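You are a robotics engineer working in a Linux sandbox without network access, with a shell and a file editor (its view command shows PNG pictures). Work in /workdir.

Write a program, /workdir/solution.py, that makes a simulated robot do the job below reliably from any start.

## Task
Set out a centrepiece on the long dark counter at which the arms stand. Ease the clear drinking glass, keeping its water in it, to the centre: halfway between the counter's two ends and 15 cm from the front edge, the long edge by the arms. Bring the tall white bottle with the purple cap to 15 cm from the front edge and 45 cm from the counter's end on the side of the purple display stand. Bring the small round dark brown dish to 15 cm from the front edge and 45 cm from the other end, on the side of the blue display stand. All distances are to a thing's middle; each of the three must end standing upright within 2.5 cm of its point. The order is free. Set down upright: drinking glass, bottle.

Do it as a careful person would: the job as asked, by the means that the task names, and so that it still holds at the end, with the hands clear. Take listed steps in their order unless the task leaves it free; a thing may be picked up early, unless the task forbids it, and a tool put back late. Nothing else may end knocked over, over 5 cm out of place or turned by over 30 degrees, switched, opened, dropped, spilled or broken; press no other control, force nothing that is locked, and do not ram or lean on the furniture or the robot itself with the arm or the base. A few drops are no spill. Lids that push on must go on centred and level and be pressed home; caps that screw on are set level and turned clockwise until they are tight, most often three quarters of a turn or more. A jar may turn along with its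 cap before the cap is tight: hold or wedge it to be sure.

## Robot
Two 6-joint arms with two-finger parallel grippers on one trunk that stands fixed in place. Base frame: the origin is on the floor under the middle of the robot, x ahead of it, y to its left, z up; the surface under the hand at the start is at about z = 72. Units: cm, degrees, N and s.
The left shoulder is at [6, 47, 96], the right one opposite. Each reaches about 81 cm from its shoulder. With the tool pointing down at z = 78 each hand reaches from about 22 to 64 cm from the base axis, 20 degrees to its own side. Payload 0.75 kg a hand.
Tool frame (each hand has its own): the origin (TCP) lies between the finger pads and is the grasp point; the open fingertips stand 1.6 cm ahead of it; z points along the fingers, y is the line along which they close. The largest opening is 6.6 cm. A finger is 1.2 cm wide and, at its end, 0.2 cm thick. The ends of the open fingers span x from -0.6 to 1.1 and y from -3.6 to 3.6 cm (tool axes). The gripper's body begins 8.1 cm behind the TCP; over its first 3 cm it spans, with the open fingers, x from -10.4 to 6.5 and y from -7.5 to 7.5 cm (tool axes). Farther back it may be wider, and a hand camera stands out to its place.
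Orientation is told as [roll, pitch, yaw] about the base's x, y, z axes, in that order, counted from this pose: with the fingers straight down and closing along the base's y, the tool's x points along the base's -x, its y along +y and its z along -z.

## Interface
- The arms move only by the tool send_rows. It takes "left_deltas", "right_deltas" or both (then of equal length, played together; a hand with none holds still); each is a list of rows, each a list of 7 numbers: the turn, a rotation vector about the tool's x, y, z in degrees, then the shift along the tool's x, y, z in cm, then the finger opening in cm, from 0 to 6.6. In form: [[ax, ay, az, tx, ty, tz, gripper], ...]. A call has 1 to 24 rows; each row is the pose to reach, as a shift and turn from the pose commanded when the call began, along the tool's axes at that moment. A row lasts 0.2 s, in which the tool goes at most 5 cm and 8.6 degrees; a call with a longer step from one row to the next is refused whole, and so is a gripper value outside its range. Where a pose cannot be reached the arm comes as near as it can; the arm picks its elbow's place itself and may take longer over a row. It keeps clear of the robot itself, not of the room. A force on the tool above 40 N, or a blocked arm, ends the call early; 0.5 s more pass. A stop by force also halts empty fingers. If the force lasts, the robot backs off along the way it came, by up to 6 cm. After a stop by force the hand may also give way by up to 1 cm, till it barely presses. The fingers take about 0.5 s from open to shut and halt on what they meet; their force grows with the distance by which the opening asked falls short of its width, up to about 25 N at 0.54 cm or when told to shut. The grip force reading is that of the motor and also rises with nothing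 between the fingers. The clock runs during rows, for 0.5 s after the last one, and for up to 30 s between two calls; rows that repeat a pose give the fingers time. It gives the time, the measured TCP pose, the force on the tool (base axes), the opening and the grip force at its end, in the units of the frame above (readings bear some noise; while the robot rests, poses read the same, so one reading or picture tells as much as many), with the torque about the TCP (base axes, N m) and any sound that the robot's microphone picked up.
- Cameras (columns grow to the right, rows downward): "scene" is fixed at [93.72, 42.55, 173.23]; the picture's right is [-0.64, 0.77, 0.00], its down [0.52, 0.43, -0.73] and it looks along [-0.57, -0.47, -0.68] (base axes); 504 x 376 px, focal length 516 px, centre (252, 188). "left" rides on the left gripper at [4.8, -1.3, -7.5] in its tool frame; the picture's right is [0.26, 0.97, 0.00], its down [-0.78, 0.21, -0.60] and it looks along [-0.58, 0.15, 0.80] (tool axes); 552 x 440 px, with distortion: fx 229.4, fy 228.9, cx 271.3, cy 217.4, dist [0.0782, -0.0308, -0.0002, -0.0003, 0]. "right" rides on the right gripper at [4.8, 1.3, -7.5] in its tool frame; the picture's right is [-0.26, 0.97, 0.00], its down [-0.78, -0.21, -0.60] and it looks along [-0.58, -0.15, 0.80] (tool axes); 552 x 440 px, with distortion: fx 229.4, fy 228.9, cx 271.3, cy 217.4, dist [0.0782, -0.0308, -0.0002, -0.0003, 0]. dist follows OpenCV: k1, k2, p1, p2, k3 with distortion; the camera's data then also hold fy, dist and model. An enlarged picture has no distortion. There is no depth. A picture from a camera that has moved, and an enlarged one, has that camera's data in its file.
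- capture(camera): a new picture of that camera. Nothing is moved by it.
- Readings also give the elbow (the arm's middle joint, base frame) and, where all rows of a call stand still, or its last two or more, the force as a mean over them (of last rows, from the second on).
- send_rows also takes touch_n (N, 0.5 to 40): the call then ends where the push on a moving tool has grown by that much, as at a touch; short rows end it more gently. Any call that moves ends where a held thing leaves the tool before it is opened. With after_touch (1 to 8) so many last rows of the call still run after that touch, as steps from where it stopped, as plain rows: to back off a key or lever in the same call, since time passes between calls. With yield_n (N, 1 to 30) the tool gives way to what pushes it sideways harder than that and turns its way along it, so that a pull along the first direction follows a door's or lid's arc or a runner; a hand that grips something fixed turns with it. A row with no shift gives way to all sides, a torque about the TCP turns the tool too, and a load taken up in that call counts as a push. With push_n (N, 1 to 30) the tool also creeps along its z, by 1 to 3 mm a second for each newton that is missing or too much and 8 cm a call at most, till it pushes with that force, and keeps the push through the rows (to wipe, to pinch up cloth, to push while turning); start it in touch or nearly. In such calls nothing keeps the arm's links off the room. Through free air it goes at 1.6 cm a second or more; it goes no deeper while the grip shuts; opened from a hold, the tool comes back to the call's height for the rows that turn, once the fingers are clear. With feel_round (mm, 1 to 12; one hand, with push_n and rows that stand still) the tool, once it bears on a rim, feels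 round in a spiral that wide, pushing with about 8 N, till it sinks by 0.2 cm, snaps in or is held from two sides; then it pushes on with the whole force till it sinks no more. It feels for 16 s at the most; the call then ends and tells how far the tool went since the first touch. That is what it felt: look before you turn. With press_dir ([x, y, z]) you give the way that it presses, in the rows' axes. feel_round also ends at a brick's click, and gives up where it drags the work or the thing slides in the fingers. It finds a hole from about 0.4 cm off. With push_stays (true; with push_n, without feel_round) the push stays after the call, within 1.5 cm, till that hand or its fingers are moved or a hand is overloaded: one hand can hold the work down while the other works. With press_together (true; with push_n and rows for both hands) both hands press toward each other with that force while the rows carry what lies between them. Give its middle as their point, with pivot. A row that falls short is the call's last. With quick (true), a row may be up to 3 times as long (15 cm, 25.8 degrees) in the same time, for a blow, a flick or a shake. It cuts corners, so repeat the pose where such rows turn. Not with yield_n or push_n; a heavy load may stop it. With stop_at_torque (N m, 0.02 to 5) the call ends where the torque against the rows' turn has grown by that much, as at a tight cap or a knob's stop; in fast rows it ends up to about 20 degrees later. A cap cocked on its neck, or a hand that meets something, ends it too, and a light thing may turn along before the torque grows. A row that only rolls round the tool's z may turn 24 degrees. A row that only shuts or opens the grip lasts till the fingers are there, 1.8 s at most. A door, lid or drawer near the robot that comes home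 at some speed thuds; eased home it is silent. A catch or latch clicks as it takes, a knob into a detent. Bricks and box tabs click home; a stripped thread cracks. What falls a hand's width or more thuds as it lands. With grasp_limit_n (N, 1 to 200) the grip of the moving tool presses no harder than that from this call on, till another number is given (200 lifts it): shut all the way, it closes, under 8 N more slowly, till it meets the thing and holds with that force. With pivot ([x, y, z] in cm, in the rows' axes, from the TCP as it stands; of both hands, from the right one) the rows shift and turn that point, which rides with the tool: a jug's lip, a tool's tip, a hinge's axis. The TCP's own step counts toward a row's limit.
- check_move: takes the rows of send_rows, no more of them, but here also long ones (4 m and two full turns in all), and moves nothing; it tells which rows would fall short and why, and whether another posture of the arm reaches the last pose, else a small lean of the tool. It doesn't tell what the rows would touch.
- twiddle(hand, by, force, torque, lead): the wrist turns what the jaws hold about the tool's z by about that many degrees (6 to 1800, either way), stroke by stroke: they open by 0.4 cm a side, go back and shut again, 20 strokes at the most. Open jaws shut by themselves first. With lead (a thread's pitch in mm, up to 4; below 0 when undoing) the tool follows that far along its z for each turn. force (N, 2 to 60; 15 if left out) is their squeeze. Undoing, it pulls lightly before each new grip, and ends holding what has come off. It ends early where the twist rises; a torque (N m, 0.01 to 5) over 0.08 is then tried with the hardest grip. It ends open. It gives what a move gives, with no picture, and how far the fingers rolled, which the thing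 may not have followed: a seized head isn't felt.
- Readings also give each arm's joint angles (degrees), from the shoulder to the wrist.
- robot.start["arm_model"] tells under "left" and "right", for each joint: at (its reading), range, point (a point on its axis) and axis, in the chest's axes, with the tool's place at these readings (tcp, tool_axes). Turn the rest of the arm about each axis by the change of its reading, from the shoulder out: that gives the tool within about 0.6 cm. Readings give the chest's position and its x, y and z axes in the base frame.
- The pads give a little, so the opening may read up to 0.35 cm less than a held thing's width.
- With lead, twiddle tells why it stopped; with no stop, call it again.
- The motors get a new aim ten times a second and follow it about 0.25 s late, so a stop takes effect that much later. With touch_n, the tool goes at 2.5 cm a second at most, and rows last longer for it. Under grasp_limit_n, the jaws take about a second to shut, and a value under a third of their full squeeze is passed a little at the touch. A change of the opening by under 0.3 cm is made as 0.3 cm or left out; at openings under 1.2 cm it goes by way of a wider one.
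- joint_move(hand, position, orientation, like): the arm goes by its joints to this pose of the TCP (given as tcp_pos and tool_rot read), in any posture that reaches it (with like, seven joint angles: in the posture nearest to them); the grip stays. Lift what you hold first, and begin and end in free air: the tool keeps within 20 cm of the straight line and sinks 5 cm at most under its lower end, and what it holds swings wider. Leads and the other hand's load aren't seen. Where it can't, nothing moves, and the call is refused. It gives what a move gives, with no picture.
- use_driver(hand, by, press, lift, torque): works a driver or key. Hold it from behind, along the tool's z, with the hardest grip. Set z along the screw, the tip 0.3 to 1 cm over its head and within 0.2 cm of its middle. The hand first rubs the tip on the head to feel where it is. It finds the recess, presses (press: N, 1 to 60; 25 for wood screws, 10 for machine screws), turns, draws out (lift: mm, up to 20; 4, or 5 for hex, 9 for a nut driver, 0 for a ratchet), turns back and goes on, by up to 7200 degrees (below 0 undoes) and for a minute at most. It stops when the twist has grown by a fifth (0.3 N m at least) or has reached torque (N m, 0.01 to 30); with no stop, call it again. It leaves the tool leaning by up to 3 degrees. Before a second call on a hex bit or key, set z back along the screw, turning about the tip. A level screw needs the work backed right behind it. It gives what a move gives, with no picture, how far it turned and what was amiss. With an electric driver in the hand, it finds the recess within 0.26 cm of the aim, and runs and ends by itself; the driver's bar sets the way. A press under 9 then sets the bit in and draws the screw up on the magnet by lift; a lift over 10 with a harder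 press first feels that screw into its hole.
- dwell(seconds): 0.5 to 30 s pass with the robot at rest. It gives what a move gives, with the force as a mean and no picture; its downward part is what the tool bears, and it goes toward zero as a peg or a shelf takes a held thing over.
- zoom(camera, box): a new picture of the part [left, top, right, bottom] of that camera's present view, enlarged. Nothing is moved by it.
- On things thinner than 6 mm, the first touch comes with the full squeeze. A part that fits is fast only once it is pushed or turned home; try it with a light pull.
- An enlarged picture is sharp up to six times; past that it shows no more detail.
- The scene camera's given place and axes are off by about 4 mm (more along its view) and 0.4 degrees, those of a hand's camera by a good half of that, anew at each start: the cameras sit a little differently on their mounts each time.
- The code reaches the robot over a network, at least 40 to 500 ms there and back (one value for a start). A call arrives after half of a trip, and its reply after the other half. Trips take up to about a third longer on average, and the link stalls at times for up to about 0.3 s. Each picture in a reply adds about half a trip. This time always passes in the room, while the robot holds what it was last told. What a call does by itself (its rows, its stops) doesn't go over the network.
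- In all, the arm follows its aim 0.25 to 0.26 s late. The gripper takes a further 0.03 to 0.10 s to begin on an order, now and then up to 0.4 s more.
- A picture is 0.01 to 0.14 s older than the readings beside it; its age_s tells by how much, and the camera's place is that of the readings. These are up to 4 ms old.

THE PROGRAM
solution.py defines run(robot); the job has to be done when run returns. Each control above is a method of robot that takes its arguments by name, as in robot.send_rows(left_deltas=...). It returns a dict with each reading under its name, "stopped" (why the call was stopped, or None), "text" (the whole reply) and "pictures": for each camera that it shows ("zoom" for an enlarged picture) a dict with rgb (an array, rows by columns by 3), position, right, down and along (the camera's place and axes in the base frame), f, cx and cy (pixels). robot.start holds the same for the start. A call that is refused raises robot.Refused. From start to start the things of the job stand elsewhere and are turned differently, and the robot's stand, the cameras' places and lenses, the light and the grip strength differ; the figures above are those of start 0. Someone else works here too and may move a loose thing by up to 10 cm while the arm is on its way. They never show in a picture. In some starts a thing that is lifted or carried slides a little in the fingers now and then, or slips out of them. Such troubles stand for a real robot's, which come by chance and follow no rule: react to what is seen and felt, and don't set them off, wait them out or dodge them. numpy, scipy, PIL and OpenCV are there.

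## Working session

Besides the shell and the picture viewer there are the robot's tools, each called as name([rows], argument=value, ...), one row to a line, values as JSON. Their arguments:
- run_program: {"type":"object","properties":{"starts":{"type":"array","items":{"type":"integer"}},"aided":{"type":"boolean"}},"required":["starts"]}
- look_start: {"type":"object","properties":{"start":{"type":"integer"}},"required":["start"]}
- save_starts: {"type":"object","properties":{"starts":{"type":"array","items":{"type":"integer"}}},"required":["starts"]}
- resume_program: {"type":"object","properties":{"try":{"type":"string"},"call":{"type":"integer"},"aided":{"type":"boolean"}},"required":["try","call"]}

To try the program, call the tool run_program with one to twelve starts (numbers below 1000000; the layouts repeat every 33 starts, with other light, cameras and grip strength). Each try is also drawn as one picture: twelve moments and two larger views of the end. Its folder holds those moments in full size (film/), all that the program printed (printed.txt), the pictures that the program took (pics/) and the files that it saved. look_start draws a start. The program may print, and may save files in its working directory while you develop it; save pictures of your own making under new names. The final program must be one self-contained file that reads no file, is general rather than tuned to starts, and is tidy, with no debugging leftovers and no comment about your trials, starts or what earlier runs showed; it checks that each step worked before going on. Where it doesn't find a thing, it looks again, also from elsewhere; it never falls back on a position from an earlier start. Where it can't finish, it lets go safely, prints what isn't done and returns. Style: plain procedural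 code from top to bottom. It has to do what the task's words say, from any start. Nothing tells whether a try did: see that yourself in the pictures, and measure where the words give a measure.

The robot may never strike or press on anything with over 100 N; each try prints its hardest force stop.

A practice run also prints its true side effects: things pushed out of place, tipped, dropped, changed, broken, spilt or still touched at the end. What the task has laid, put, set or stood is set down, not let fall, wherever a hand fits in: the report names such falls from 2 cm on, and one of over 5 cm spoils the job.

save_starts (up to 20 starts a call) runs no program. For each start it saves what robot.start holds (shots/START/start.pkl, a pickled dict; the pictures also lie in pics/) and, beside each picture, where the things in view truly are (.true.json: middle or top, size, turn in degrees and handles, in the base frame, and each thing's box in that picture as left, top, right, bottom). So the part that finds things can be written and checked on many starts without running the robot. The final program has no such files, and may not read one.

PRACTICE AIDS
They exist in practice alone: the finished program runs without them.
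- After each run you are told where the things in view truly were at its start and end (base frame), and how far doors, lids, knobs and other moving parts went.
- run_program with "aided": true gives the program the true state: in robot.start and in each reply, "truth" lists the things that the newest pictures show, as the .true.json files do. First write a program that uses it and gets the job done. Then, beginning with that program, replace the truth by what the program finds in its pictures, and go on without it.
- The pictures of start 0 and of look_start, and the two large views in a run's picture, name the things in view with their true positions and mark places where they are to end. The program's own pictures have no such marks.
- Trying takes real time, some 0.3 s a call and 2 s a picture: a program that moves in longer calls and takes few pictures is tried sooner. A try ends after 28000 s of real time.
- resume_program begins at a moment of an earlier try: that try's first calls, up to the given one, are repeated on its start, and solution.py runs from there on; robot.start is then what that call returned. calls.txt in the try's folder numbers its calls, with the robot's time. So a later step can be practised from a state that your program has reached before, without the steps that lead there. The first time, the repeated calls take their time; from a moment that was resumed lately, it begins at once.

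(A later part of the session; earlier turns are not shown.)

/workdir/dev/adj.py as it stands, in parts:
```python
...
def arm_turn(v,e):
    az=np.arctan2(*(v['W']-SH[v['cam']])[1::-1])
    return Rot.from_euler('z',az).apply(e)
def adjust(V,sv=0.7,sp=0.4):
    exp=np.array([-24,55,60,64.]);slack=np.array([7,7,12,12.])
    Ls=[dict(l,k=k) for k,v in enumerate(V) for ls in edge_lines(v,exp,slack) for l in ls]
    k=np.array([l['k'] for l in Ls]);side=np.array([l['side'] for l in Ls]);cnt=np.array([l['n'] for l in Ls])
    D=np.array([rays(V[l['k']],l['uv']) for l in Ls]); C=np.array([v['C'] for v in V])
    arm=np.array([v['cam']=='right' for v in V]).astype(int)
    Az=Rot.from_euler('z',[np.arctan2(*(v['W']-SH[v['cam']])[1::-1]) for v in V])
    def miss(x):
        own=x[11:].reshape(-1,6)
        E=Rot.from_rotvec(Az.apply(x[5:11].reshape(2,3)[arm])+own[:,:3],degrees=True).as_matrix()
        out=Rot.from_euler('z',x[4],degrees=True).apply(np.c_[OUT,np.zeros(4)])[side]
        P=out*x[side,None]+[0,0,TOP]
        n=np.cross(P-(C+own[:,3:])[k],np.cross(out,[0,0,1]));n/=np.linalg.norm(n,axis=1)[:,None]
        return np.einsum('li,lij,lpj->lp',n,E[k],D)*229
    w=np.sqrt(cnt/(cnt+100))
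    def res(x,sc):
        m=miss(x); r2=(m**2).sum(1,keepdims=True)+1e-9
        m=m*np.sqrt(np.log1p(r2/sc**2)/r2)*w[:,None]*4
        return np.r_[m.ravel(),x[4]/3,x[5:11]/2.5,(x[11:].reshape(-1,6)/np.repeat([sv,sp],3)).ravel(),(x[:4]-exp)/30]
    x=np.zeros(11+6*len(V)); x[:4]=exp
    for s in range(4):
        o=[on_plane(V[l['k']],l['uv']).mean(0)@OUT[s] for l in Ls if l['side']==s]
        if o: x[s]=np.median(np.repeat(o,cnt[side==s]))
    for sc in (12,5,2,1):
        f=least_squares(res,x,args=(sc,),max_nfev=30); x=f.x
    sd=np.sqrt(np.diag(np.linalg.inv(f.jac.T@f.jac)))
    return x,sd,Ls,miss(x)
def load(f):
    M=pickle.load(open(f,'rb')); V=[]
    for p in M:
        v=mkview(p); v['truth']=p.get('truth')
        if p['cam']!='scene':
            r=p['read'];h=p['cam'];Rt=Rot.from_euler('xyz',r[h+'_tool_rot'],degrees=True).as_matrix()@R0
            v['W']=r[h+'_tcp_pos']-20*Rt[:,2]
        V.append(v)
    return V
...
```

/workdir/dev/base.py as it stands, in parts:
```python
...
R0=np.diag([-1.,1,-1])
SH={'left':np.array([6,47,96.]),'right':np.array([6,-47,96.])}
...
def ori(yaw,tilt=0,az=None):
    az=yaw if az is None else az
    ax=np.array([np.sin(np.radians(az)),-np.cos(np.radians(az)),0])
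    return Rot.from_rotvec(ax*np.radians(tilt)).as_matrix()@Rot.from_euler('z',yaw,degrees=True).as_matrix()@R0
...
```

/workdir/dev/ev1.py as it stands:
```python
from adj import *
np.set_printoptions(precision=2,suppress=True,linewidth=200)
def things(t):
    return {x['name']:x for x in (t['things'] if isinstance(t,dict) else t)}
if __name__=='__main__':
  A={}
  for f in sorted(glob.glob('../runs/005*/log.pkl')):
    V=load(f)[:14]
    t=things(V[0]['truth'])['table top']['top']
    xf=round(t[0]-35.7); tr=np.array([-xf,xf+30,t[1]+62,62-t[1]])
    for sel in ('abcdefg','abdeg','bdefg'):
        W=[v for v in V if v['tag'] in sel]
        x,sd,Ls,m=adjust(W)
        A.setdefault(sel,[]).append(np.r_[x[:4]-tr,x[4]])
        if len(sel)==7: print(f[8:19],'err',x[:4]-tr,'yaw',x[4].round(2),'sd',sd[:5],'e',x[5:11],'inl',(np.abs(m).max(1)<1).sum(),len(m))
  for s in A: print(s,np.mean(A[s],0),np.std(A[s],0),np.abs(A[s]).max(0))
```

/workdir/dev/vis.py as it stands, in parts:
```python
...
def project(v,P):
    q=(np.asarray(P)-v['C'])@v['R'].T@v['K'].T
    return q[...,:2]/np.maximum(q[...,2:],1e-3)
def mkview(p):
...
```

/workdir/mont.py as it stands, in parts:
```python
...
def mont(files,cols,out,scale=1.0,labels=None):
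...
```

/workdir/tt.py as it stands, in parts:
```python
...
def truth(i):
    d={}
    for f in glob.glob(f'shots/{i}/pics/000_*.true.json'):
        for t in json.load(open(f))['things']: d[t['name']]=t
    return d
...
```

```bash
cd /workdir/dev; python3 - <<'E'
s=open('ev1.py').read()
s=s.replace("if __name__","""def truth(V):
    d={}
    for v in V: d.update(things(v['truth']))
    return d
if __name__""").replace("things(V[0]['truth'])","truth(V)")
open('ev1.py','w').write(s)
E
python3 ev1.py
```

```text
005_start34 err [-0.33  0.31  0.58  1.13] yaw 0.5 sd [0.31 0.37 0.67 0.57 0.46] e [-0.16  2.1   4.21  1.85 -1.43 -3.5 ] inl 31 57
005_start36 err [-0.2   0.07  0.45  0.15] yaw 0.11 sd [0.26 0.3  0.54 0.48 0.4 ] e [1.98 0.48 0.49 2.34 1.37 2.47] inl 35 61
005_start37 err [-0.1   0.42  0.55  0.8 ] yaw -0.04 sd [0.27 0.32 0.5  0.53 0.42] e [-1.73  1.24  0.45 -3.19  1.15 -1.15] inl 34 57
005_start39 err [-0.39  0.37  0.47  1.02] yaw -0.08 sd [0.26 0.31 0.5  0.51 0.4 ] e [-4.49 -2.35  1.84  0.44 -1.66 -3.03] inl 36 61
005_start40 err [-0.12  0.13  1.51 -0.08] yaw -0.51 sd [0.27 0.37 0.65 0.53 0.39] e [ 3.07  0.61  2.35  0.2  -0.73 -0.01] inl 32 60
005_start41 err [-0.26  0.56  0.37  0.74] yaw 0.23 sd [0.32 0.31 0.58 0.59 0.5 ] e [ 3.59 -0.74 -2.37  0.45 -0.22 -1.37] inl 29 62
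005_start42 err [-0.54  0.42 -0.15  0.73] yaw -0.04 sd [0.33 0.33 0.62 0.6  0.52] e [-0.16 -1.72 -1.18 -1.02 -1.16 -2.62] inl 30 60
005_start44 err [-0.35  0.55  0.95  0.37] yaw -0.04 sd [0.29 0.39 0.54 0.52 0.4 ] e [ 0.07 -1.12  3.19  1.28  1.23 -0.51] inl 33 55
005_start47 err [-0.37  0.54  0.92  0.78] yaw 0.21 sd [0.28 0.34 0.6  0.57 0.42] e [ 1.73 -1.57 -0.07 -0.59 -1.24  3.24] inl 31 54
005_start49 err [-0.14  0.15  0.73  0.61] yaw 0.08 sd [0.26 0.31 0.59 0.53 0.41] e [-1.09 -0.02  1.52  2.1  -0.51 -0.03] inl 33 58
005_start50 err [-0.03  0.04 -0.22  1.1 ] yaw 0.34 sd [0.27 0.32 0.6  0.57 0.43] e [-0.34  1.48 -1.72 -4.98 -1.3   3.38] inl 31 54
005_start51 err [-0.04  0.14  0.77 -0.22] yaw -0.39 sd [0.26 0.31 0.54 0.51 0.41] e [ 0.82  0.23  0.    0.31  1.77 -1.49] inl 35 64
abcdefg [-0.24  0.31  0.58  0.59  0.03] [0.15 0.19 0.45 0.43 0.27] [0.54 0.56 1.51 1.13 0.51]
abdeg [-0.42  0.45  0.82  0.42 -0.14] [0.27 0.29 1.37 0.67 0.72] [1.02 1.14 5.22 1.56 2.45]
bdefg [-0.21  0.29  0.39  0.59  0.11] [0.16 0.2  0.42 0.39 0.23] [0.5  0.55 1.24 1.16 0.5 ]
```

```bash
cd /workdir/dev; cat > ring.py <<'E'
from ev1 import *
def top_view(v,im,lo,size,px,z):
    H=v['K']@v['R']@np.array([[0,px,lo[0]-v['C'][0]],[px,0,lo[1]-v['C'][1]],[0,0,z-v['C'][2]]])
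    out=cv2.warpPerspective(im,H,(size[1],size[0]),flags=cv2.INTER_LINEAR|cv2.WARP_INVERSE_MAP)
    r,c=np.ogrid[:size[0],:size[1]]
    out[H[2,0]*c+H[2,1]*r+H[2,2]<1]=0
    return out
def calibrated(V):
    x,sd,Ls,m=adjust(V[:14])
    own=x[11:].reshape(-1,6)
    for k,v in enumerate(V):
        if v['cam']=='scene': continue
        e=arm_turn(v,x[5:11].reshape(2,3)[int(v['cam']=='right')])
        v['R0']=v['R'];v['C0']=v['C']
        if k<14: e=e+own[k,:3]; v['C']=v['C']+own[k,3:]
        v['R']=v['R']@Rot.from_rotvec(e,degrees=True).as_matrix().T
    return x
if __name__=='__main__':
    ims=[];ALL=[]
    for f in sorted(glob.glob('../runs/005*/log.pkl')):
        V=load(f);x=calibrated(V);T=truth(V);ALL.append((f,V,x,T))
    pickle.dump(ALL,open('all005.pkl','wb'))
    for name,z,W in(('drinking glass',84.4,7),('small dish',75.3,5.2),('bottle cap',97.1,3.5)):
      for tag in ('far','near'):
        for f,V,x,T in ALL:
            for v in V:
                if v['tag']==name+' '+tag:
                    im=top_view(v,(255*(v['rgb'][:,:,::-1]/255.)**0.7).astype(np.uint8),np.array(T[name]['centre'][:2])-W,(160,160),W/80,z)
                    cv2.drawMarker(im,(80,80),(0,255,0),0,8);ims.append(im)
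    mont(ims,12,'../v/z.png')
E
python3 ring.py
```

```text
(no output)
```

View /workdir/v/z.png

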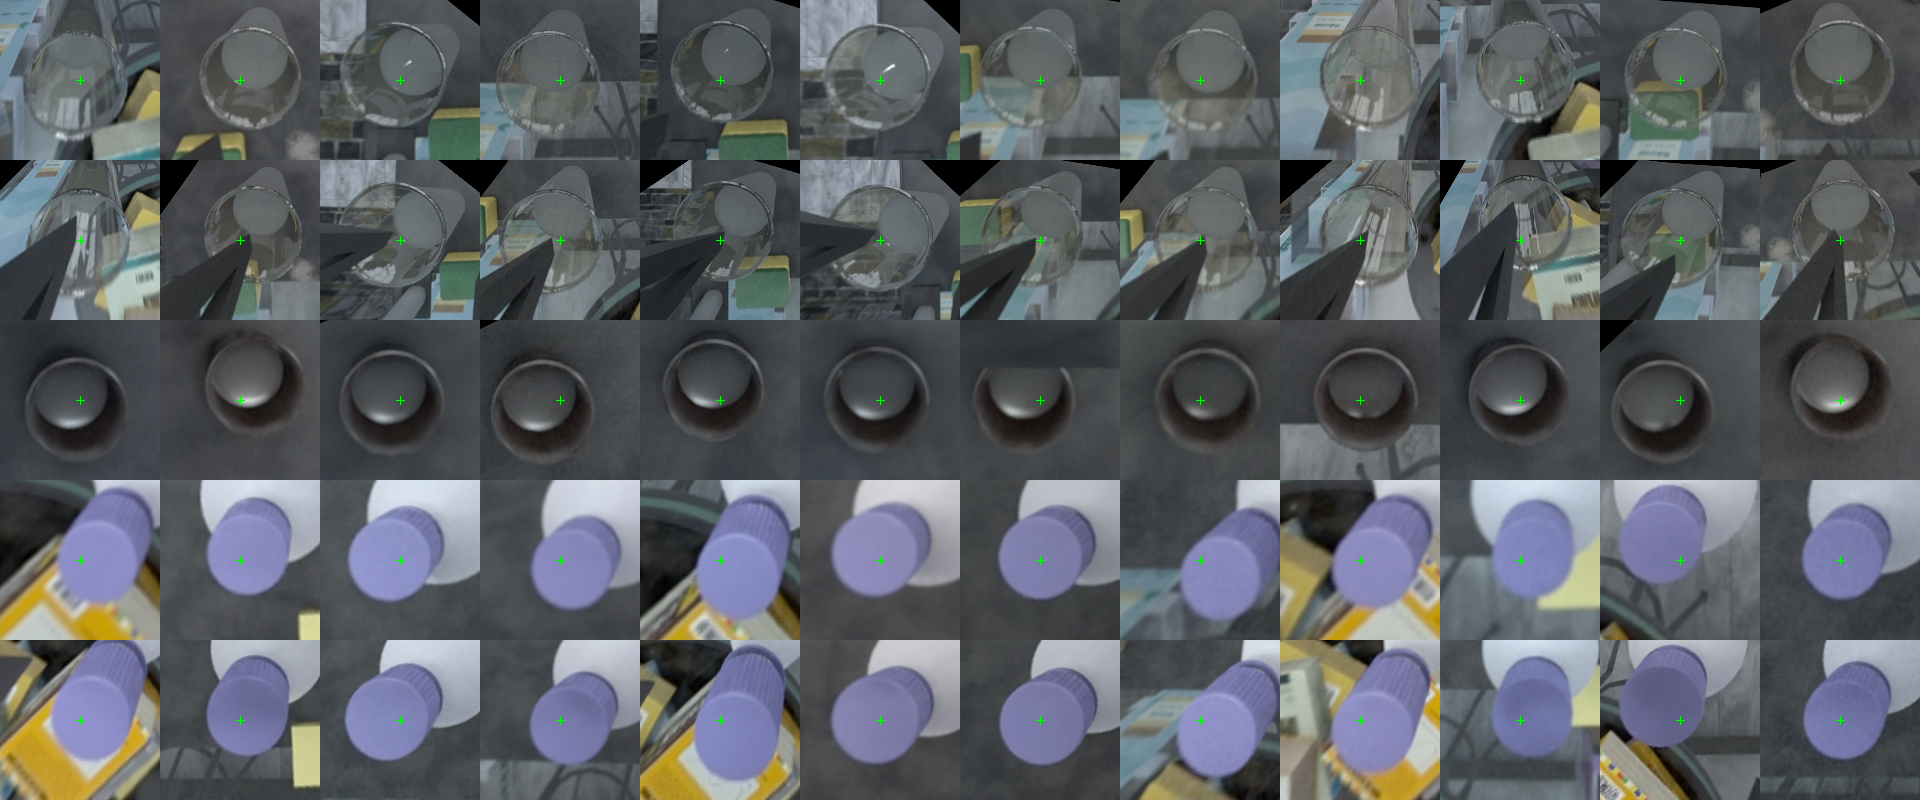

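```bash
cd /workdir/dev; cat > ring2.py <<'E'
from ring import *
def purple(rgb):
    h,s,val=cv2.split(cv2.cvtColor(cv2.GaussianBlur(rgb,(0,0),1).astype(np.float32)/255,cv2.COLOR_RGB2HSV))
    return np.clip((32-np.abs(h-248))/10,0,1)*np.clip((s-0.14)/0.08,0,1)*np.clip((val-0.15)/0.1,0,1)
def prep(v):
    if 'g' not in v:
        v['g']=np.log(v['rgb'].mean(2).astype(np.float32)+12); v['p']=purple(v['rgb']); v['okf']=v['ok'].astype(np.float32)
def ring_map(v,lo,size,px,z,R,w,g0=0.05,chan='g',sig=1.0):
    prep(v)
    m=int((R+3*w)/px)+1
    lo=np.asarray(lo)-m*px; sz=(size[0]+2*m,size[1]+2*m)
    g=cv2.GaussianBlur(top_view(v,v[chan],lo,sz,px,z),(0,0),sig); ok=top_view(v,v['okf'],lo,sz,px,z)
    gr,gc=np.gradient(g,px)
    a,b,e=[cv2.GaussianBlur(t,(0,0),w/px) for t in (gr*gr-gc*gc,2*gr*gc,gr*gr+gc*gc)]
    n=ok/(e+g0**2)
    r,c=np.mgrid[-m:m+1,-m:m+1]*px; ph=2*np.arctan2(c,r)
    k=np.exp(-0.5*((np.hypot(r,c)-R)/w)**2);k/=k.sum()
    f=lambda im,k: cv2.filter2D(im.astype(np.float32),-1,k.astype(np.float32))[m:-m,m:-m]
    return f(a*n,k*np.cos(ph))+f(b*n,k*np.sin(ph)), f(ok,k)
def fit(v,guess,rings,span,w,dzs,**kw):
    px=rings[0][1]/40;n=int(span/px);best=(-1,)
    for dz in dzs:
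        c=v['C'][:2]+(guess-v['C'][:2])*(v['C'][2]-rings[0][0]-dz)/(v['C'][2]-rings[0][0])
        lo=c-n*px
        S=[ring_map(v,lo,(2*n+1,2*n+1),px,z+dz,R,w,**kw) for z,R in rings]
        s=sum(a for a,b in S)/np.maximum(sum(b for a,b in S),0.5*len(S))
        i=np.unravel_index(s.argmax(),s.shape)
        if s[i]>best[0]: best=(s[i],*(lo+px*np.array(i)),dz)
    return np.array(best)
if __name__=='__main__':
    ALL=pickle.load(open('all005.pkl','rb'))
    for name,rings,w in(('drinking glass',[(84.35,4.38)],0.1),('small dish',[(75.3,3.15)],0.1),('bottle cap',[(97.1,1.75)],0.06)):
        print(name)
        for f,V,x,T in ALL:
            o=[]
            for v in V:
                if v['tag'].startswith(name):
                    t=np.array(T[name]['centre'][:2])
                    b=fit(v,t,rings,3,w,np.arange(-2,2.1,0.2),g0=0.1);b[1:3]-=t;o.append(b)
            print(f[17:19],*o)
E
time python3 ring2.py
```

```text
drinking glass
34 [ 0.64  0.07 -0.53  0.2 ] [ 0.58  0.   -0.11 -0.  ]
36 [ 0.85  0.23  0.73 -0.2 ] [ 0.64 -0.55  1.09 -0.  ]
37 [ 0.78 -0.48 -0.45  0.4 ] [ 0.82 -0.54 -0.7   0.2 ]
39 [ 0.56 -0.08 -1.04 -0.4 ] [ 0.73 -0.02 -0.82 -0.2 ]
40 [ 0.83 -0.54 -0.18 -0.2 ] [ 0.67 -0.45 -0.15 -0.4 ]
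41 [ 0.8  -0.32 -0.01  0.6 ] [ 0.82 -0.2  -0.27  0.2 ]
42 [ 0.61 -0.69 -0.73  0.6 ] [ 0.63  0.13 -1.07 -0.4 ]
44 [ 0.57 -0.59  0.51  1.  ] [ 0.63 -0.52  0.62  0.2 ]
47 [ 0.71  0.02  0.76 -0.4 ] [ 0.74 -0.11  0.33 -0.  ]
49 [ 0.66 -0.42  0.47 -0.2 ] [ 0.7   0.97  0.99 -1.4 ]
50 [ 0.69 -0.57 -0.28  0.6 ] [ 0.68 -0.5  -0.55  0.2 ]
51 [ 0.88 -0.56 -0.01  0.2 ] [ 0.65 -0.19  0.7  -0.8 ]
small dish
34 [ 0.95  0.74 -0.24 -0.8 ]
36 [ 0.85 -0.68  1.08 -1.  ]
37 [ 0.96  0.34 -0.54 -0.8 ]
39 [ 0.93  0.89 -1.13 -0.8 ]
40 [ 0.94 -0.45 -0.48 -1.  ]
41 [ 0.94 -0.18 -0.24 -0.4 ]
42 [ 0.77  1.56 -0.88 -2.  ]
44 [ 0.94  0.13  0.47 -0.8 ]
47 [ 0.93  0.14  0.39 -1.  ]
49 [ 0.95 -0.02  0.   -1.2 ]
50 [ 0.95  0.84 -1.2  -0.6 ]
51 [ 0.89 -0.85  0.06 -0.2 ]
bottle cap
34 [ 0.7   0.77  0.42 -0.8 ] [ 0.79 -0.13  0.39 -0.  ]
36 [ 0.9   0.01  0.19 -0.6 ] [ 0.9   0.26  0.12 -0.6 ]
37 [ 0.92  0.11 -0.63 -0.4 ] [ 0.95 -0.09 -0.61 -0.  ]
39 [ 0.92  0.85  0.1  -1.2 ] [ 0.92  0.7   0.03 -0.8 ]
40 [ 0.81  0.83  0.7  -0.2 ] [0.81 0.36 0.72 0.2 ]
41 [ 0.92 -0.31 -0.22 -0.  ] [ 0.93 -0.26  0.1   0.6 ]
42 [ 0.93 -0.03 -0.17 -0.4 ] [0.96 0.04 0.15 0.2 ]
44 [ 0.93  0.91  0.8  -0.2 ] [ 0.9   0.79  0.54 -0.2 ]
47 [ 0.83  1.03  0.1  -0.8 ] [ 0.77  0.67  0.4  -0.2 ]
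49 [ 0.8  -0.    0.53 -0.4 ] [ 0.87  0.15  0.47 -0.4 ]
50 [ 0.85 -0.73 -0.91 -0.2 ] [ 0.86 -0.52 -0.87 -0.2 ]
51 [ 0.89  0.15 -0.1  -0.6 ] [ 0.89  0.27 -0.03 -0.4 ]
real	0m9.206s
user	0m9.156s
sys	0m0.285s
```

```bash
cd /workdir/dev; cat > reg.py <<'E'
from ring2 import *
ALL=pickle.load(open('all005.pkl','rb'))
X=[];Y=[];N=[]
for name,rings,w in(('drinking glass',[(84.35,4.38)],0.1),('small dish',[(74.6,3.15)],0.1),('bottle cap',[(96.9,1.75)],0.06)):
    for f,V,x,T in ALL:
        for v in V:
            if v['tag']==name+' far' and not(name=='small dish' and '42' in f):
                t=np.array(T[name]['centre'][:2])
                b=fit(v,t,rings,3,w,[0],g0=0.1);d=t-b[1:3]
                az=np.arctan2(*(v['W']-SH[v['cam']])[1::-1])
                d=Rot.from_euler('z',-az).apply([*d,0])[:2]
                X.append(np.r_[x[5:11].reshape(2,3)[int(v['cam']=='right')],1]);Y.append(d);N.append(name)
X=np.array(X);Y=np.array(Y);N=np.array(N)
for n in list(set(N))+[None]:
    m=(N==n) if n else np.ones(len(N),bool)
    c=np.linalg.lstsq(X[m],Y[m],rcond=None)[0]
    print(n,'coef radial',c[:,0],'lateral',c[:,1],'sd',Y[m].std(0),'->',(Y[m]-X[m]@c).std(0))
E
python3 reg.py
```

```text
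bottle cap coef radial [-0.02  0.03  0.    0.01] lateral [-0.11  0.25 -0.33  0.07] sd [0.23 0.62] -> [0.23 0.1 ]
small dish coef radial [-0.09 -0.07 -0.03  0.09] lateral [-0.24 -0.37 -0.19  0.05] sd [0.34 0.79] -> [0.27 0.23]
drinking glass coef radial [-0.03 -0.09 -0.05  0.2 ] lateral [-0.22 -0.1  -0.21 -0.05] sd [0.3  0.65] -> [0.25 0.28]
None coef radial [-0.05 -0.03 -0.03  0.12] lateral [-0.19 -0.05 -0.22  0.01] sd [0.31 0.71] -> [0.28 0.44]
```

```bash
cd /workdir/dev; python3 - <<'E'
s=open('adj.py').read()
s=s.replace("def adjust(V,sv=0.7,sp=0.4):","PAR=dict(k=0,sag=0,sv=0.7,sp=0.4)\ndef lever(v): return v['C']-(v['T']+PAR['k']*(v['T']-v['W'])/20)\ndef adjust(V):\n    sv,sp=PAR['sv'],PAR['sp'];LV=np.array([lever(v) for v in V])")
s=s.replace("P-(C+own[:,3:])[k]","P-(C+own[:,3:]+np.einsum('vij,vj->vi',E,LV)-LV-[0,0,PAR['sag']])[k]")
s=s.replace("v['W']=r[h+'_tcp_pos']-20*Rt[:,2]","v['W']=r[h+'_tcp_pos']-20*Rt[:,2];v['T']=np.array(r[h+'_tcp_pos'])")
open('adj.py','w').write(s)
s=open('ring.py').read()
s=s.replace("""        if k<14: e=e+own[k,:3]; v['C']=v['C']+own[k,3:]
""","""        lv=lever(v)
        if k<14: e=e+own[k,:3]; v['C']=v['C']+own[k,3:]
        v['C']=v['C']+Rot.from_rotvec(e,degrees=True).apply(lv)-lv-[0,0,PAR['sag']]
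""")
open('ring.py','w').write(s)
E
cat > reg2.py <<'E'
from ring2 import *
import copy
RAW=[(f,load(f)) for f in sorted(glob.glob('../runs/005*/log.pkl'))]
for par in (dict(k=0,sag=0),dict(k=0,sag=0.5),dict(k=3,sag=0.5),dict(k=0,sag=0.5,sp=0.25),dict(k=0,sag=0.5,sp=0.25,sv=0.4)):
    PAR.update(par);A=[];Y={}
    for f,V in RAW:
        V=[dict(v) for v in V];x=calibrated(V);T=truth(V)
        t=T['table top']['top'];xf=round(t[0]-35.7); tr=np.array([-xf,xf+30,t[1]+62,62-t[1]]);A.append(np.r_[x[:4]-tr,x[4]])
        for name,rings,w in(('drinking glass',[(84.35,4.38)],0.1),('small dish',[(74.9,3.15)],0.1),('bottle cap',[(97.,1.75)],0.06)):
          for v in V:
            if v['tag']==name+' far' and not(name=='small dish' and '42' in f):
                t=np.array(T[name]['centre'][:2])
                b=fit(v,t,rings,3,w,[0],g0=0.1);d=t-b[1:3]
                az=np.arctan2(*(v['W']-SH[v['cam']])[1::-1])
                Y.setdefault(name,[]).append(Rot.from_euler('z',-az).apply([*d,0])[:2])
    print(PAR,'\n  counter',np.mean(A,0),np.std(A,0),np.abs(A).max(0))
    print('  ',*[f'{n[-5:]} {np.mean(y,0)} {np.std(y,0)}' for n,y in Y.items()])
E
time python3 reg2.py
```

```text
{'k': 0, 'sag': 0, 'sv': 0.7, 'sp': 0.4} 
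  counter [-0.23  0.3   0.53  0.57  0.03] [0.17 0.21 0.29 0.38 0.27] [0.53 0.64 0.91 1.21 0.48]
   glass [0.25 0.02] [0.38 0.44]  dish [0.24 0.03] [0.45 0.6 ] e cap [ 0.08 -0.12] [0.31 0.48]
{'k': 0, 'sag': 0.5, 'sv': 0.7, 'sp': 0.4} 
  counter [-0.3   0.01  0.25  0.17  0.02] [0.17 0.2  0.3  0.36 0.28] [0.57 0.47 0.6  0.74 0.51]
   glass [ 0.52 -0.21] [0.4  0.41]  dish [ 0.47 -0.1 ] [0.45 0.59] e cap [ 0.45 -0.06] [0.32 0.46]
{'k': 3, 'sag': 0.5, 'sv': 0.7, 'sp': 0.4} 
  counter [-0.28 -0.01  0.22  0.16  0.03] [0.18 0.21 0.37 0.41 0.31] [0.59 0.51 0.82 0.78 0.5 ]
   glass [ 0.53 -0.22] [0.49 0.36]  dish [ 0.48 -0.08] [0.49 0.52] e cap [ 0.44 -0.03] [0.38 0.48]
{'k': 0, 'sag': 0.5, 'sv': 0.7, 'sp': 0.25} 
  counter [-0.28  0.01  0.24  0.16  0.01] [0.17 0.2  0.33 0.35 0.28] [0.59 0.43 0.62 0.69 0.43]
   glass [ 0.54 -0.22] [0.4 0.4]  dish [ 0.48 -0.11] [0.43 0.59] e cap [ 0.44 -0.06] [0.32 0.45]
{'k': 0, 'sag': 0.5, 'sv': 0.4, 'sp': 0.25} 
  counter [-0.25 -0.03  0.15  0.1   0.05] [0.17 0.21 0.24 0.3  0.23] [0.55 0.48 0.46 0.53 0.36]
   glass [ 0.54 -0.22] [0.37 0.43]  dish [ 0.48 -0.11] [0.41 0.6 ] e cap [ 0.46 -0.05] [0.31 0.45]
real	0m48.559s
user	1m27.117s
sys	0m0.819s
```

```bash
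cd /workdir/dev; sed -i 's/PAR=dict(k=0,sag=0,sv=0.7,sp=0.4)/PAR=dict(k=0,sag=0.35,sv=0.45,sp=0.25)/' adj.py; python3 ring.py; cat > glob1.py <<'E'
from ring2 import *
ALL=pickle.load(open('all005.pkl','rb'))
lo=np.array([14,-78.]);px=0.2;size=(300,730)
R=np.mgrid[:size[0],:size[1]].transpose(1,2,0)*px+lo
def disc(r):
    m=int(r/px)+1;a,b=np.mgrid[-m:m+1,-m:m+1]*px
    k=(np.hypot(a,b)<=r).astype(np.float32);return k/k.sum()
for name,z,rad in(('drinking glass',84.35,4.4),('small dish',75.1,3.15),('bottle cap',97,1.75)):
    print(name)
    for f,V,x,T in ALL:
        t=np.array(T[name]['centre'][:2]);d=np.linalg.norm(R-t,axis=2)
        o=[];num=0;den=0
        for v in V[:15]:
            s,w=ring_map(v,lo,size,px,z,rad,0.15,g0=0.08,sig=0.7)
            s=s/np.maximum(w,0.6)
            if name=='bottle cap':
                s=cv2.filter2D(top_view(v,v['p']*v['okf'],lo,size,px,z),-1,disc(1.5))*(0.5+0.5*s)
            dist=np.linalg.norm(R-v['C'][:2],axis=2)/(v['C'][2]-z)
            w=np.clip((w-0.5)/0.3,0,1)*np.clip((2.5-dist),0,1)
            s=s*(w>0)
            if w[d<0.3].mean()>0.5: o.append(f"{v['cam'][0]}{v['tag']}:{s[d<1.5].max():.2f}/{s[d>5].max():.2f}")
            s=cv2.dilate(s,(disc(0.7)>0).astype(np.uint8))
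            num=num+s*w;den=den+w
        S=cv2.GaussianBlur(num/(den+1),(0,0),2)
        i=np.unravel_index(S.argmax(),S.shape);j=np.unravel_index(np.where(d>5,S,0).argmax(),S.shape)
        print(f[17:19],f'{S[d<1.5].max():.2f} vs {S[j]:.2f}',R[j],'err',R[i]-t,*o[-4:],len(o))
E
time python3 glob1.py
```

```text
drinking glass
34 0.40 vs 0.27 [43.  66.4] err [ 0.1 -0.9] ra:0.62/0.49 rc:0.62/0.52 ss:0.46/0.56 3
36 0.62 vs 0.29 [31.4 33. ] err [ 0.1 -0.1] re:0.71/0.49 rf:0.79/0.66 rg:0.88/0.54 ss:0.64/0.57 6
37 0.51 vs 0.26 [48.2 41. ] err [-0.3  0.5] rd:0.53/0.56 re:0.60/0.48 rf:0.62/0.67 ss:0.71/0.52 5
39 0.42 vs 0.28 [48.4 44.8] err [-0.4 -0.5] ra:0.47/0.39 rc:0.58/0.48 ss:0.63/0.56 3
40 0.58 vs 0.29 [55.4 23. ] err [-0.6  0.3] re:0.76/0.45 rf:0.67/0.64 rg:0.80/0.55 ss:0.68/0.61 6
41 0.50 vs 0.29 [40.2 66.6] err [-0.1  0.2] rd:0.57/0.44 re:0.64/0.44 rg:0.64/0.44 ss:0.66/0.55 5
42 0.48 vs 0.30 [41.2 65.8] err [-0.5 -0.2] re:0.75/0.44 rf:0.54/0.61 rg:0.51/0.45 ss:0.73/0.57 7
44 0.37 vs 0.26 [44.2 66.2] err [ 0.1 -0.2] ra:0.41/0.48 rc:0.68/0.51 ss:0.63/0.68 3
47 0.41 vs 0.28 [47.8 41.2] err [-0.4  0.1] ra:0.55/0.58 rc:0.63/0.63 rg:0.52/0.52 ss:0.39/0.55 4
49 0.41 vs 0.32 [40.6 36.2] err [-0.6 -0.2] rb:0.58/0.48 rc:0.45/0.45 rd:0.49/0.58 ss:0.58/0.57 5
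50 0.52 vs 0.29 [50.2 24.8] err [-0.6 -0.1] re:0.80/0.45 rf:0.57/0.59 rg:0.58/0.52 ss:0.46/0.55 7
51 0.55 vs 0.33 [28.8 28.6] err [0.1 0.1] ra:0.86/0.54 lb:0.44/0.46 rd:0.75/0.59 ss:0.68/0.51 4
small dish
34 0.65 vs 0.32 [59.2 45.6] err [ 0.3 -0.6] lb:0.59/0.64 rd:0.91/0.53 rg:0.91/0.46 ss:0.84/0.63 5
36 0.65 vs 0.37 [ 34.  -38.8] err [ 0.  -0.1] lb:0.63/0.64 rd:0.91/0.57 rg:0.91/0.50 ss:0.87/0.48 5
37 0.68 vs 0.36 [ 70.4 -21.4] err [-0.3  0.4] rd:0.90/0.52 rf:0.80/0.59 rg:0.90/0.57 ss:0.89/0.52 6
39 0.65 vs 0.36 [65.8 50.2] err [-0.1 -0.5] lb:0.55/0.59 rd:0.91/0.56 rg:0.89/0.52 ss:0.90/0.55 5
40 0.67 vs 0.36 [ 39.8 -47.4] err [-0.6  0.3] re:0.87/0.55 rf:0.82/0.64 rg:0.87/0.51 ss:0.85/0.51 7
41 0.74 vs 0.36 [47. 46.] err [-0.4  0.2] re:0.92/0.57 rf:0.85/0.54 rg:0.90/0.53 ss:0.89/0.54 7
42 0.64 vs 0.37 [ 41.2 -41.2] err [-0.1  0.2] rd:0.79/0.60 re:0.84/0.75 rf:0.84/0.60 ss:0.88/0.53 6
44 0.60 vs 0.33 [57.  42.2] err [0.  0.1] re:0.89/0.55 rf:0.77/0.46 rg:0.82/0.58 ss:0.58/0.47 7
47 0.64 vs 0.34 [ 53.  -58.6] err [-0.2  0.1] lb:0.46/0.58 rc:0.87/0.63 rd:0.88/0.53 ss:0.88/0.52 5
49 0.61 vs 0.35 [ 50.4 -23.6] err [-0.5 -0.1] lb:0.65/0.57 rd:0.91/0.61 rg:0.90/0.49 ss:0.72/0.51 5
50 0.59 vs 0.36 [ 41.2 -42.6] err [-0.2 -0.1] ra:0.90/0.52 lb:0.70/0.56 rb:0.92/0.59 ss:0.84/0.62 4
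51 0.58 vs 0.34 [ 36.8 -22.4] err [ 0.2 -0.2] lb:0.79/0.54 rb:0.91/0.58 ss:0.79/0.50 3
bottle cap
34 0.45 vs 0.40 [50.  36.4] err [ 0.5 -0.7] ss:0.91/0.43 1
36 0.72 vs 0.40 [58.  47.6] err [-0.5 -0.3] la:0.91/0.71 ld:0.84/0.28 lf:0.91/0.69 ss:0.96/0.34 4
37 0.58 vs 0.38 [58.4 43.4] err [0.3 0.5] la:0.83/0.76 lb:0.84/0.09 ld:0.84/0.23 3
39 0.66 vs 0.38 [57.  45.8] err [0.  0.5] la:0.87/0.69 lb:0.97/0.18 ss:0.96/0.45 3
40 0.66 vs 0.31 [59.6 47. ] err [-0.5 -0.2] la:0.70/0.78 lb:0.85/0.13 ld:0.88/0.01 ss:0.97/0.39 4
41 0.28 vs 0.31 [54.6 52.6] err [30.7 36.7] 0
42 0.59 vs 0.34 [55.  43.2] err [0.  0.7] lb:0.98/0.09 1
44 0.59 vs 0.34 [59.6 43.4] err [-0.3 -0.2] lb:0.97/0.17 ss:0.96/0.17 2
47 0.48 vs 0.34 [55.8 43.2] err [0.1 0. ] ss:0.96/0.34 1
49 0.66 vs 0.31 [56.8 47.2] err [-0.6  0. ] la:0.75/0.73 lc:0.86/0.76 ld:0.90/0.36 ss:0.89/0.45 4
50 0.58 vs 0.33 [57.8 47.4] err [-0.3 -0.3] la:0.85/0.66 lb:0.76/0.22 ss:0.92/0.43 3
51 0.64 vs 0.39 [58.8 47.6] err [0.5 0. ] la:0.85/0.71 lf:0.85/0.70 ss:0.98/0.33 3
real	0m26.883s
user	0m25.920s
sys	0m1.735s
```

```bash
cd /workdir/dev; cat > glob2.py <<'E'
from ring2 import *
ALL=pickle.load(open('all005.pkl','rb'))
# fit water ring and base ring in close views, relative to the rim fit
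acc={}
for f,V,x,T in ALL:
    for v in V:
        if v['tag']=='drinking glass far':
            b=fit(v,np.array(T['drinking glass']['centre'][:2]),[(84.35,4.38)],3,0.1,[0],g0=0.1)
            best=[]
            for zr in (np.arange(77,82.5,0.25),np.arange(71.5,74,0.25)):
                o=[(ring_map(v,b[1:3]-0.2,(5,5),0.1,z,R,0.1,g0=0.05)[0].max(),z,R) for z in zr for R in np.arange(3.1,4.3,0.1)]
                best.append(np.array(max(o)))
            print(f[17:19],*best)
ims=[]
for f,V,x,T in ALL[:12:2]:
    for v in V:
        if v['tag']=='s' or (v['tag']=='a') or (v['tag']=='b' and v['cam']=='left'):
            prep(v)
            rgb=cv2.GaussianBlur(v['rgb'],(0,0),1.5).astype(np.float32)
            br=np.log((rgb[...,0]+3)/(rgb[...,2]+3)); br-=np.median(br[v['ok']])
            ims.append(np.dstack([v['p']*255,v['rgb'].min(2),np.clip(br*600,0,255)]).astype(np.uint8))
mont(ims[:12],4,'../v/z.png',scale=0.7)
E
time python3 glob2.py
```

```text
34 [ 0.58 80.25  3.3 ] [ 0.31 73.25  3.1 ]
36 [ 0.82 81.    3.1 ] [ 0.54 73.    3.4 ]
37 [ 0.9 81.   3.2] [ 0.52 73.5   3.4 ]
39 [ 0.66 80.5   3.2 ] [ 0.46 73.75  3.4 ]
40 [ 0.86 81.    3.1 ] [ 0.52 73.25  3.4 ]
41 [ 0.71 81.    3.2 ] [ 0.53 73.25  3.4 ]
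42 [ 0.67 80.75  3.1 ] [ 0.53 73.5   3.4 ]
44 [ 0.84 80.75  3.3 ] [ 0.5 73.   3.5]
47 [ 0.49 80.25  3.1 ] [ 0.06 73.75  3.3 ]
49 [ 0.58 80.25  3.3 ] [ 0.23 73.75  3.3 ]
50 [ 0.69 80.5   3.1 ] [ 0.5  73.75  3.3 ]
51 [ 0.86 80.5   3.3 ] [ 0.53 73.5   3.4 ]
real	0m18.169s
user	0m17.973s
sys	0m0.273s
```

View /workdir/v/z.png

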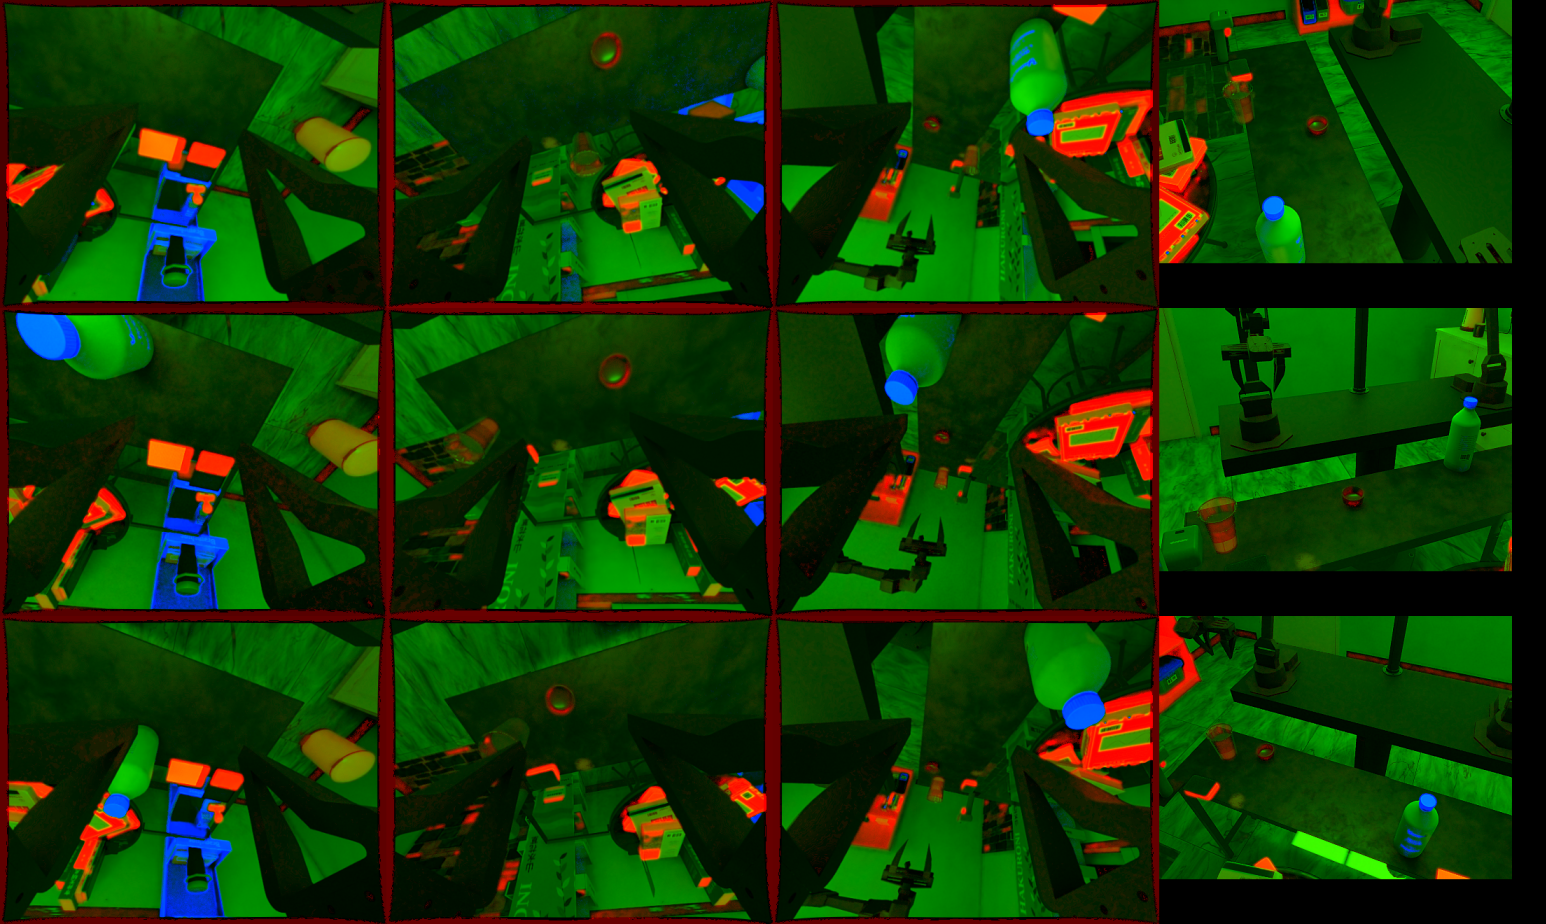

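```bash
cd /workdir/dev; cat > glob3.py <<'E'
from ring2 import *
import time
ALL=pickle.load(open('all005.pkl','rb'))
lo=np.array([14,-78.]);px=0.2;size=(300,730)
R=np.mgrid[:size[0],:size[1]].transpose(1,2,0)*px+lo
def disc(r,px=px):
    m=int(r/px)+1;a,b=np.mgrid[-m:m+1,-m:m+1]*px
    k=(np.hypot(a,b)<=r).astype(np.float32);return k/k.sum()
def ring2(v,lo,size,px,z,R,w,g0,lam,sig=0.7):
    prep(v)
    m=int(R/px)+3
    lo=np.asarray(lo)-m*px; sz=(size[0]+2*m,size[1]+2*m)
    g=cv2.GaussianBlur(top_view(v,v['g'],lo,sz,px,z),(0,0),sig); ok=top_view(v,v['okf'],lo,sz,px,z)
    gr,gc=np.gradient(g,np.float32(px))
    a,b,e=[cv2.GaussianBlur(t,(0,0),w/px) for t in (gr*gr-gc*gc,2*gr*gc,gr*gr+gc*gc)]
    n=ok/(e+g0**2);a*=n;b*=n
    s=np.zeros((8,)+size,np.float32);k=np.zeros_like(s)
    for j in range(64):
        ph=j*np.pi/32;r,c=m+round(R/px*np.cos(ph)),m+round(R/px*np.sin(ph));cut=np.s_[r:r+size[0],c:c+size[1]]
        s[j//8]+=a[cut]*float(np.cos(2*ph))+b[cut]*float(np.sin(2*ph));k[j//8]+=ok[cut]
    s/=k+1e-3;tot=k.sum(0)+1e-3
    mean=(s*k).sum(0)/tot;sd=np.sqrt(((s-mean)**2*k).sum(0)/tot)
    return mean,sd,tot/64
if __name__=='__main__':
  name='drinking glass'
  for w,g0,sig in ((0.15,0.08,0.7),(0.15,0.04,0.7),(0.2,0.05,0.4)):
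    res={}
    for f,V,x,T in ALL:
        t=np.array(T[name]['centre'][:2]);d=np.linalg.norm(R-t,axis=2)
        M=[]
        for v in V[:15]:
            A=ring2(v,lo,size,px,84.35,4.4,w,g0,0,sig);B=ring2(v,lo,size,px,80.6,3.2,w,g0,0,sig)
            dist=np.linalg.norm(R-v['C'][:2],axis=2)/(v['C'][2]-84)
            M.append((A,B,np.clip((A[2]-0.5)/0.3,0,1)*np.clip((2.5-dist),0,1)))
        for lam,wb in ((0,0),(0.7,0),(0.7,0.35),(0,0.35)):
            num=den=0
            for A,B,wt in M:
                s=((A[0]-lam*A[1])*(1-wb)+wb*(B[0]-lam*B[1])*B[2])*(wt>0)
                num=num+cv2.dilate(s,(disc(0.7)>0).astype(np.uint8))*wt;den=den+wt
            S=cv2.GaussianBlur(num/(den+1),(0,0),2)
            res.setdefault((lam,wb),[]).append((S[d<1.5].max(),S[d>5].max()))
    for k,r in res.items(): r=np.array(r);print(w,g0,sig,k,'true',r[:,0].min(),r[:,0].mean(),'false',r[:,1].max(),r[:,1].mean(),'ratio',np.sort(r[:,0]/r[:,1])[:3])
E
time python3 glob3.py
```

```text
0.15 0.08 0.7 (0, 0) true 0.3714726920100446 0.49607637931451953 false 0.3452407784594273 0.29628254935053366 ratio [1.34 1.35 1.49]
0.15 0.08 0.7 (0.7, 0) true 0.25353137973287065 0.38764684389876797 false 0.21768213408974907 0.17785293211806222 ratio [1.48 1.61 1.65]
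0.15 0.08 0.7 (0.7, 0.35) true 0.19751785971519945 0.3216709717491932 false 0.14103095259299067 0.11367745482377321 ratio [1.67 1.89 1.93]
0.15 0.08 0.7 (0, 0.35) true 0.3246637229238832 0.4434036086739723 false 0.26871063747534985 0.24226450841186586 ratio [1.37 1.4  1.48]
0.15 0.04 0.7 (0, 0) true 0.38765793888030825 0.5135265996680253 false 0.3756390533727736 0.3244432972085749 ratio [1.25 1.27 1.38]
0.15 0.04 0.7 (0.7, 0) true 0.266120456150156 0.40604148604323664 false 0.23657787751389606 0.20162544795945134 ratio [1.45 1.5  1.56]
0.15 0.04 0.7 (0.7, 0.35) true 0.21260081620076554 0.341709870930387 false 0.15775694080582914 0.12675098018424194 ratio [1.64 1.73 1.86]
0.15 0.04 0.7 (0, 0.35) true 0.3424318170343436 0.4637980358056164 false 0.29104750854233047 0.2612009356225844 ratio [1.36 1.37 1.41]
0.2 0.05 0.4 (0, 0) true 0.3696460760505427 0.4884140136276994 false 0.3624192687153416 0.310940901726729 ratio [1.23 1.26 1.34]
0.2 0.05 0.4 (0.7, 0) true 0.25974206809880873 0.38803076425620425 false 0.23672387932376018 0.19278121344677204 ratio [1.45 1.47 1.57]
0.2 0.05 0.4 (0.7, 0.35) true 0.1997294029880101 0.32868214801118517 false 0.15090745714011353 0.1174318788465372 ratio [1.65 1.75 1.83]
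0.2 0.05 0.4 (0, 0.35) true 0.33172224256073934 0.4418106904874504 false 0.2799899820762926 0.24883517732548052 ratio [1.28 1.39 1.43]
real	0m25.443s
user	0m26.380s
sys	0m1.706s
```

```bash
cd /workdir/dev; cat > cover.py <<'E'
from ring2 import *
from base import ori
ALL=pickle.load(open('all005.pkl','rb'))
f,V,x,T=ALL[0]
v0=[v for v in V if v['cam']=='left'][0]
M=pickle.load(open(f,'rb'));r=M[0]['read'];Rt=Rot.from_euler('xyz',r['left_tool_rot'],degrees=True).as_matrix()@R0
Rc=v0['R0']@Rt; Cc=Rt.T@(v0['C0']-r['left_tcp_pos'])
def vis(p,yaw,tilt,G,z,rad,far):
    R=ori(yaw,tilt);v=dict(K=v0['K'],R=Rc@R.T,C=np.array(p)+R@Cc)
    a=np.arange(8)*np.pi/4
    P=np.dstack([G[:,None,0]+rad*np.cos(a),G[:,None,1]+rad*np.sin(a),np.full((len(G),8),z)])
    uv=project(v,P);ins=(uv>0).all(2)&(uv<[551,439]).all(2);uv=np.where(ins[...,None],uv,0).astype(int)
    s=(86-P[...,2])/(v['C'][2]-P[...,2]); hid=(s>0)&(P[...,0]+s*(v['C'][0]-P[...,0])<17.5)
    return ((ins&~hid&v0['ok'][uv[...,1],uv[...,0]]).mean(1)>0.74)&(np.linalg.norm(G-v['C'][:2],axis=1)<far*(v['C'][2]-z))
Gb=np.mgrid[22:63:2.,-4:55:2.].reshape(2,-1).T;Gg=np.mgrid[22:72:2.,0:70:2.].reshape(2,-1).T
def cov(*a): return np.r_[vis(*a,Gb,97,1.8,2.5),vis(*a,Gg,84.4,4.4,1.6),vis(*a,Gg,75.2,3.2,1.6)]
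C=[((x,y,z),yaw,t) for x in(24,30,38,45) for y in(12,20,28,36,46,54) for z in(108,116,122) for yaw in(-90,-60,-30,0,30,60) for t in(0,15,30)]
C=[c for c in C if 25<np.linalg.norm(np.array(c[0])-20*ori(*c[1:])[:,2]-SH['left'])<56 and c[0][2]-c[2]*0.4<117]
A=np.array([cov(*c) for c in C]).astype(float)
base=[((38,25,108),-90,25),((38,24,106),90,0),((38,42,108),90,0),((30,47,110),0,0)]
n0=sum(cov(*c).astype(float) for c in base);sel=[]
cost=lambda n:(0.3**n).mean(-1)
for k in range(4):
    sel.append(0)
    for it in range(3):
        for j in range(len(sel)):
            n=n0+sum(A[i] for m,i in enumerate(sel) if m!=j);sel[j]=cost(n+A).argmin()
    n=n0+A[sel].sum(0);a,b=len(Gb),len(Gb)+len(Gg)
    print([C[i] for i in sel],[(np.round((q==0).mean(),2),np.round((q<=1).mean(),2)) for q in (n[:a],n[a:b],n[b:])])
# base plate: triangulate from scene pictures is done by overlay
ims=[]
for i in (1,2,14,18):
    p=dict(pickle.load(open(f'../shots/{i}/start.pkl','rb'))['pictures']['scene'],cam='scene');v=mkview(p);im=(255*(v['rgb'][:,:,::-1]/255.)**0.6).astype(np.uint8).copy()
    for xx,z,c in((17.5,82,(0,255,0)),(17.5,77,(0,0,255))):
        for y in range(-60,61,4): cv2.circle(im,tuple(project(v,[xx,y,z]).astype(int)),1,c)
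    ims.append(im)
mont(ims,4,'../v/z.png')
E
time python3 cover.py
```

```text
[((24, 28, 122), -30, 15)] [(np.float64(0.09), np.float64(0.53)), (np.float64(0.03), np.float64(0.28)), (np.float64(0.0), np.float64(0.08))]
[((24, 28, 122), -30, 15), ((30, 54, 122), -90, 30)] [(np.float64(0.0), np.float64(0.2)), (np.float64(0.0), np.float64(0.11)), (np.float64(0.0), np.float64(0.01))]
[((24, 36, 122), -30, 15), ((24, 36, 122), -30, 30), ((30, 54, 122), -90, 15)] [(np.float64(0.0), np.float64(0.05)), (np.float64(0.0), np.float64(0.02)), (np.float64(0.0), np.float64(0.0))]
[((24, 36, 116), -30, 0), ((24, 36, 122), -30, 30), ((30, 54, 122), -90, 15), ((24, 28, 122), -30, 15)] [(np.float64(0.0), np.float64(0.01)), (np.float64(0.0), np.float64(0.01)), (np.float64(0.0), np.float64(0.0))]
real	0m2.721s
user	0m2.534s
sys	0m0.283s
```

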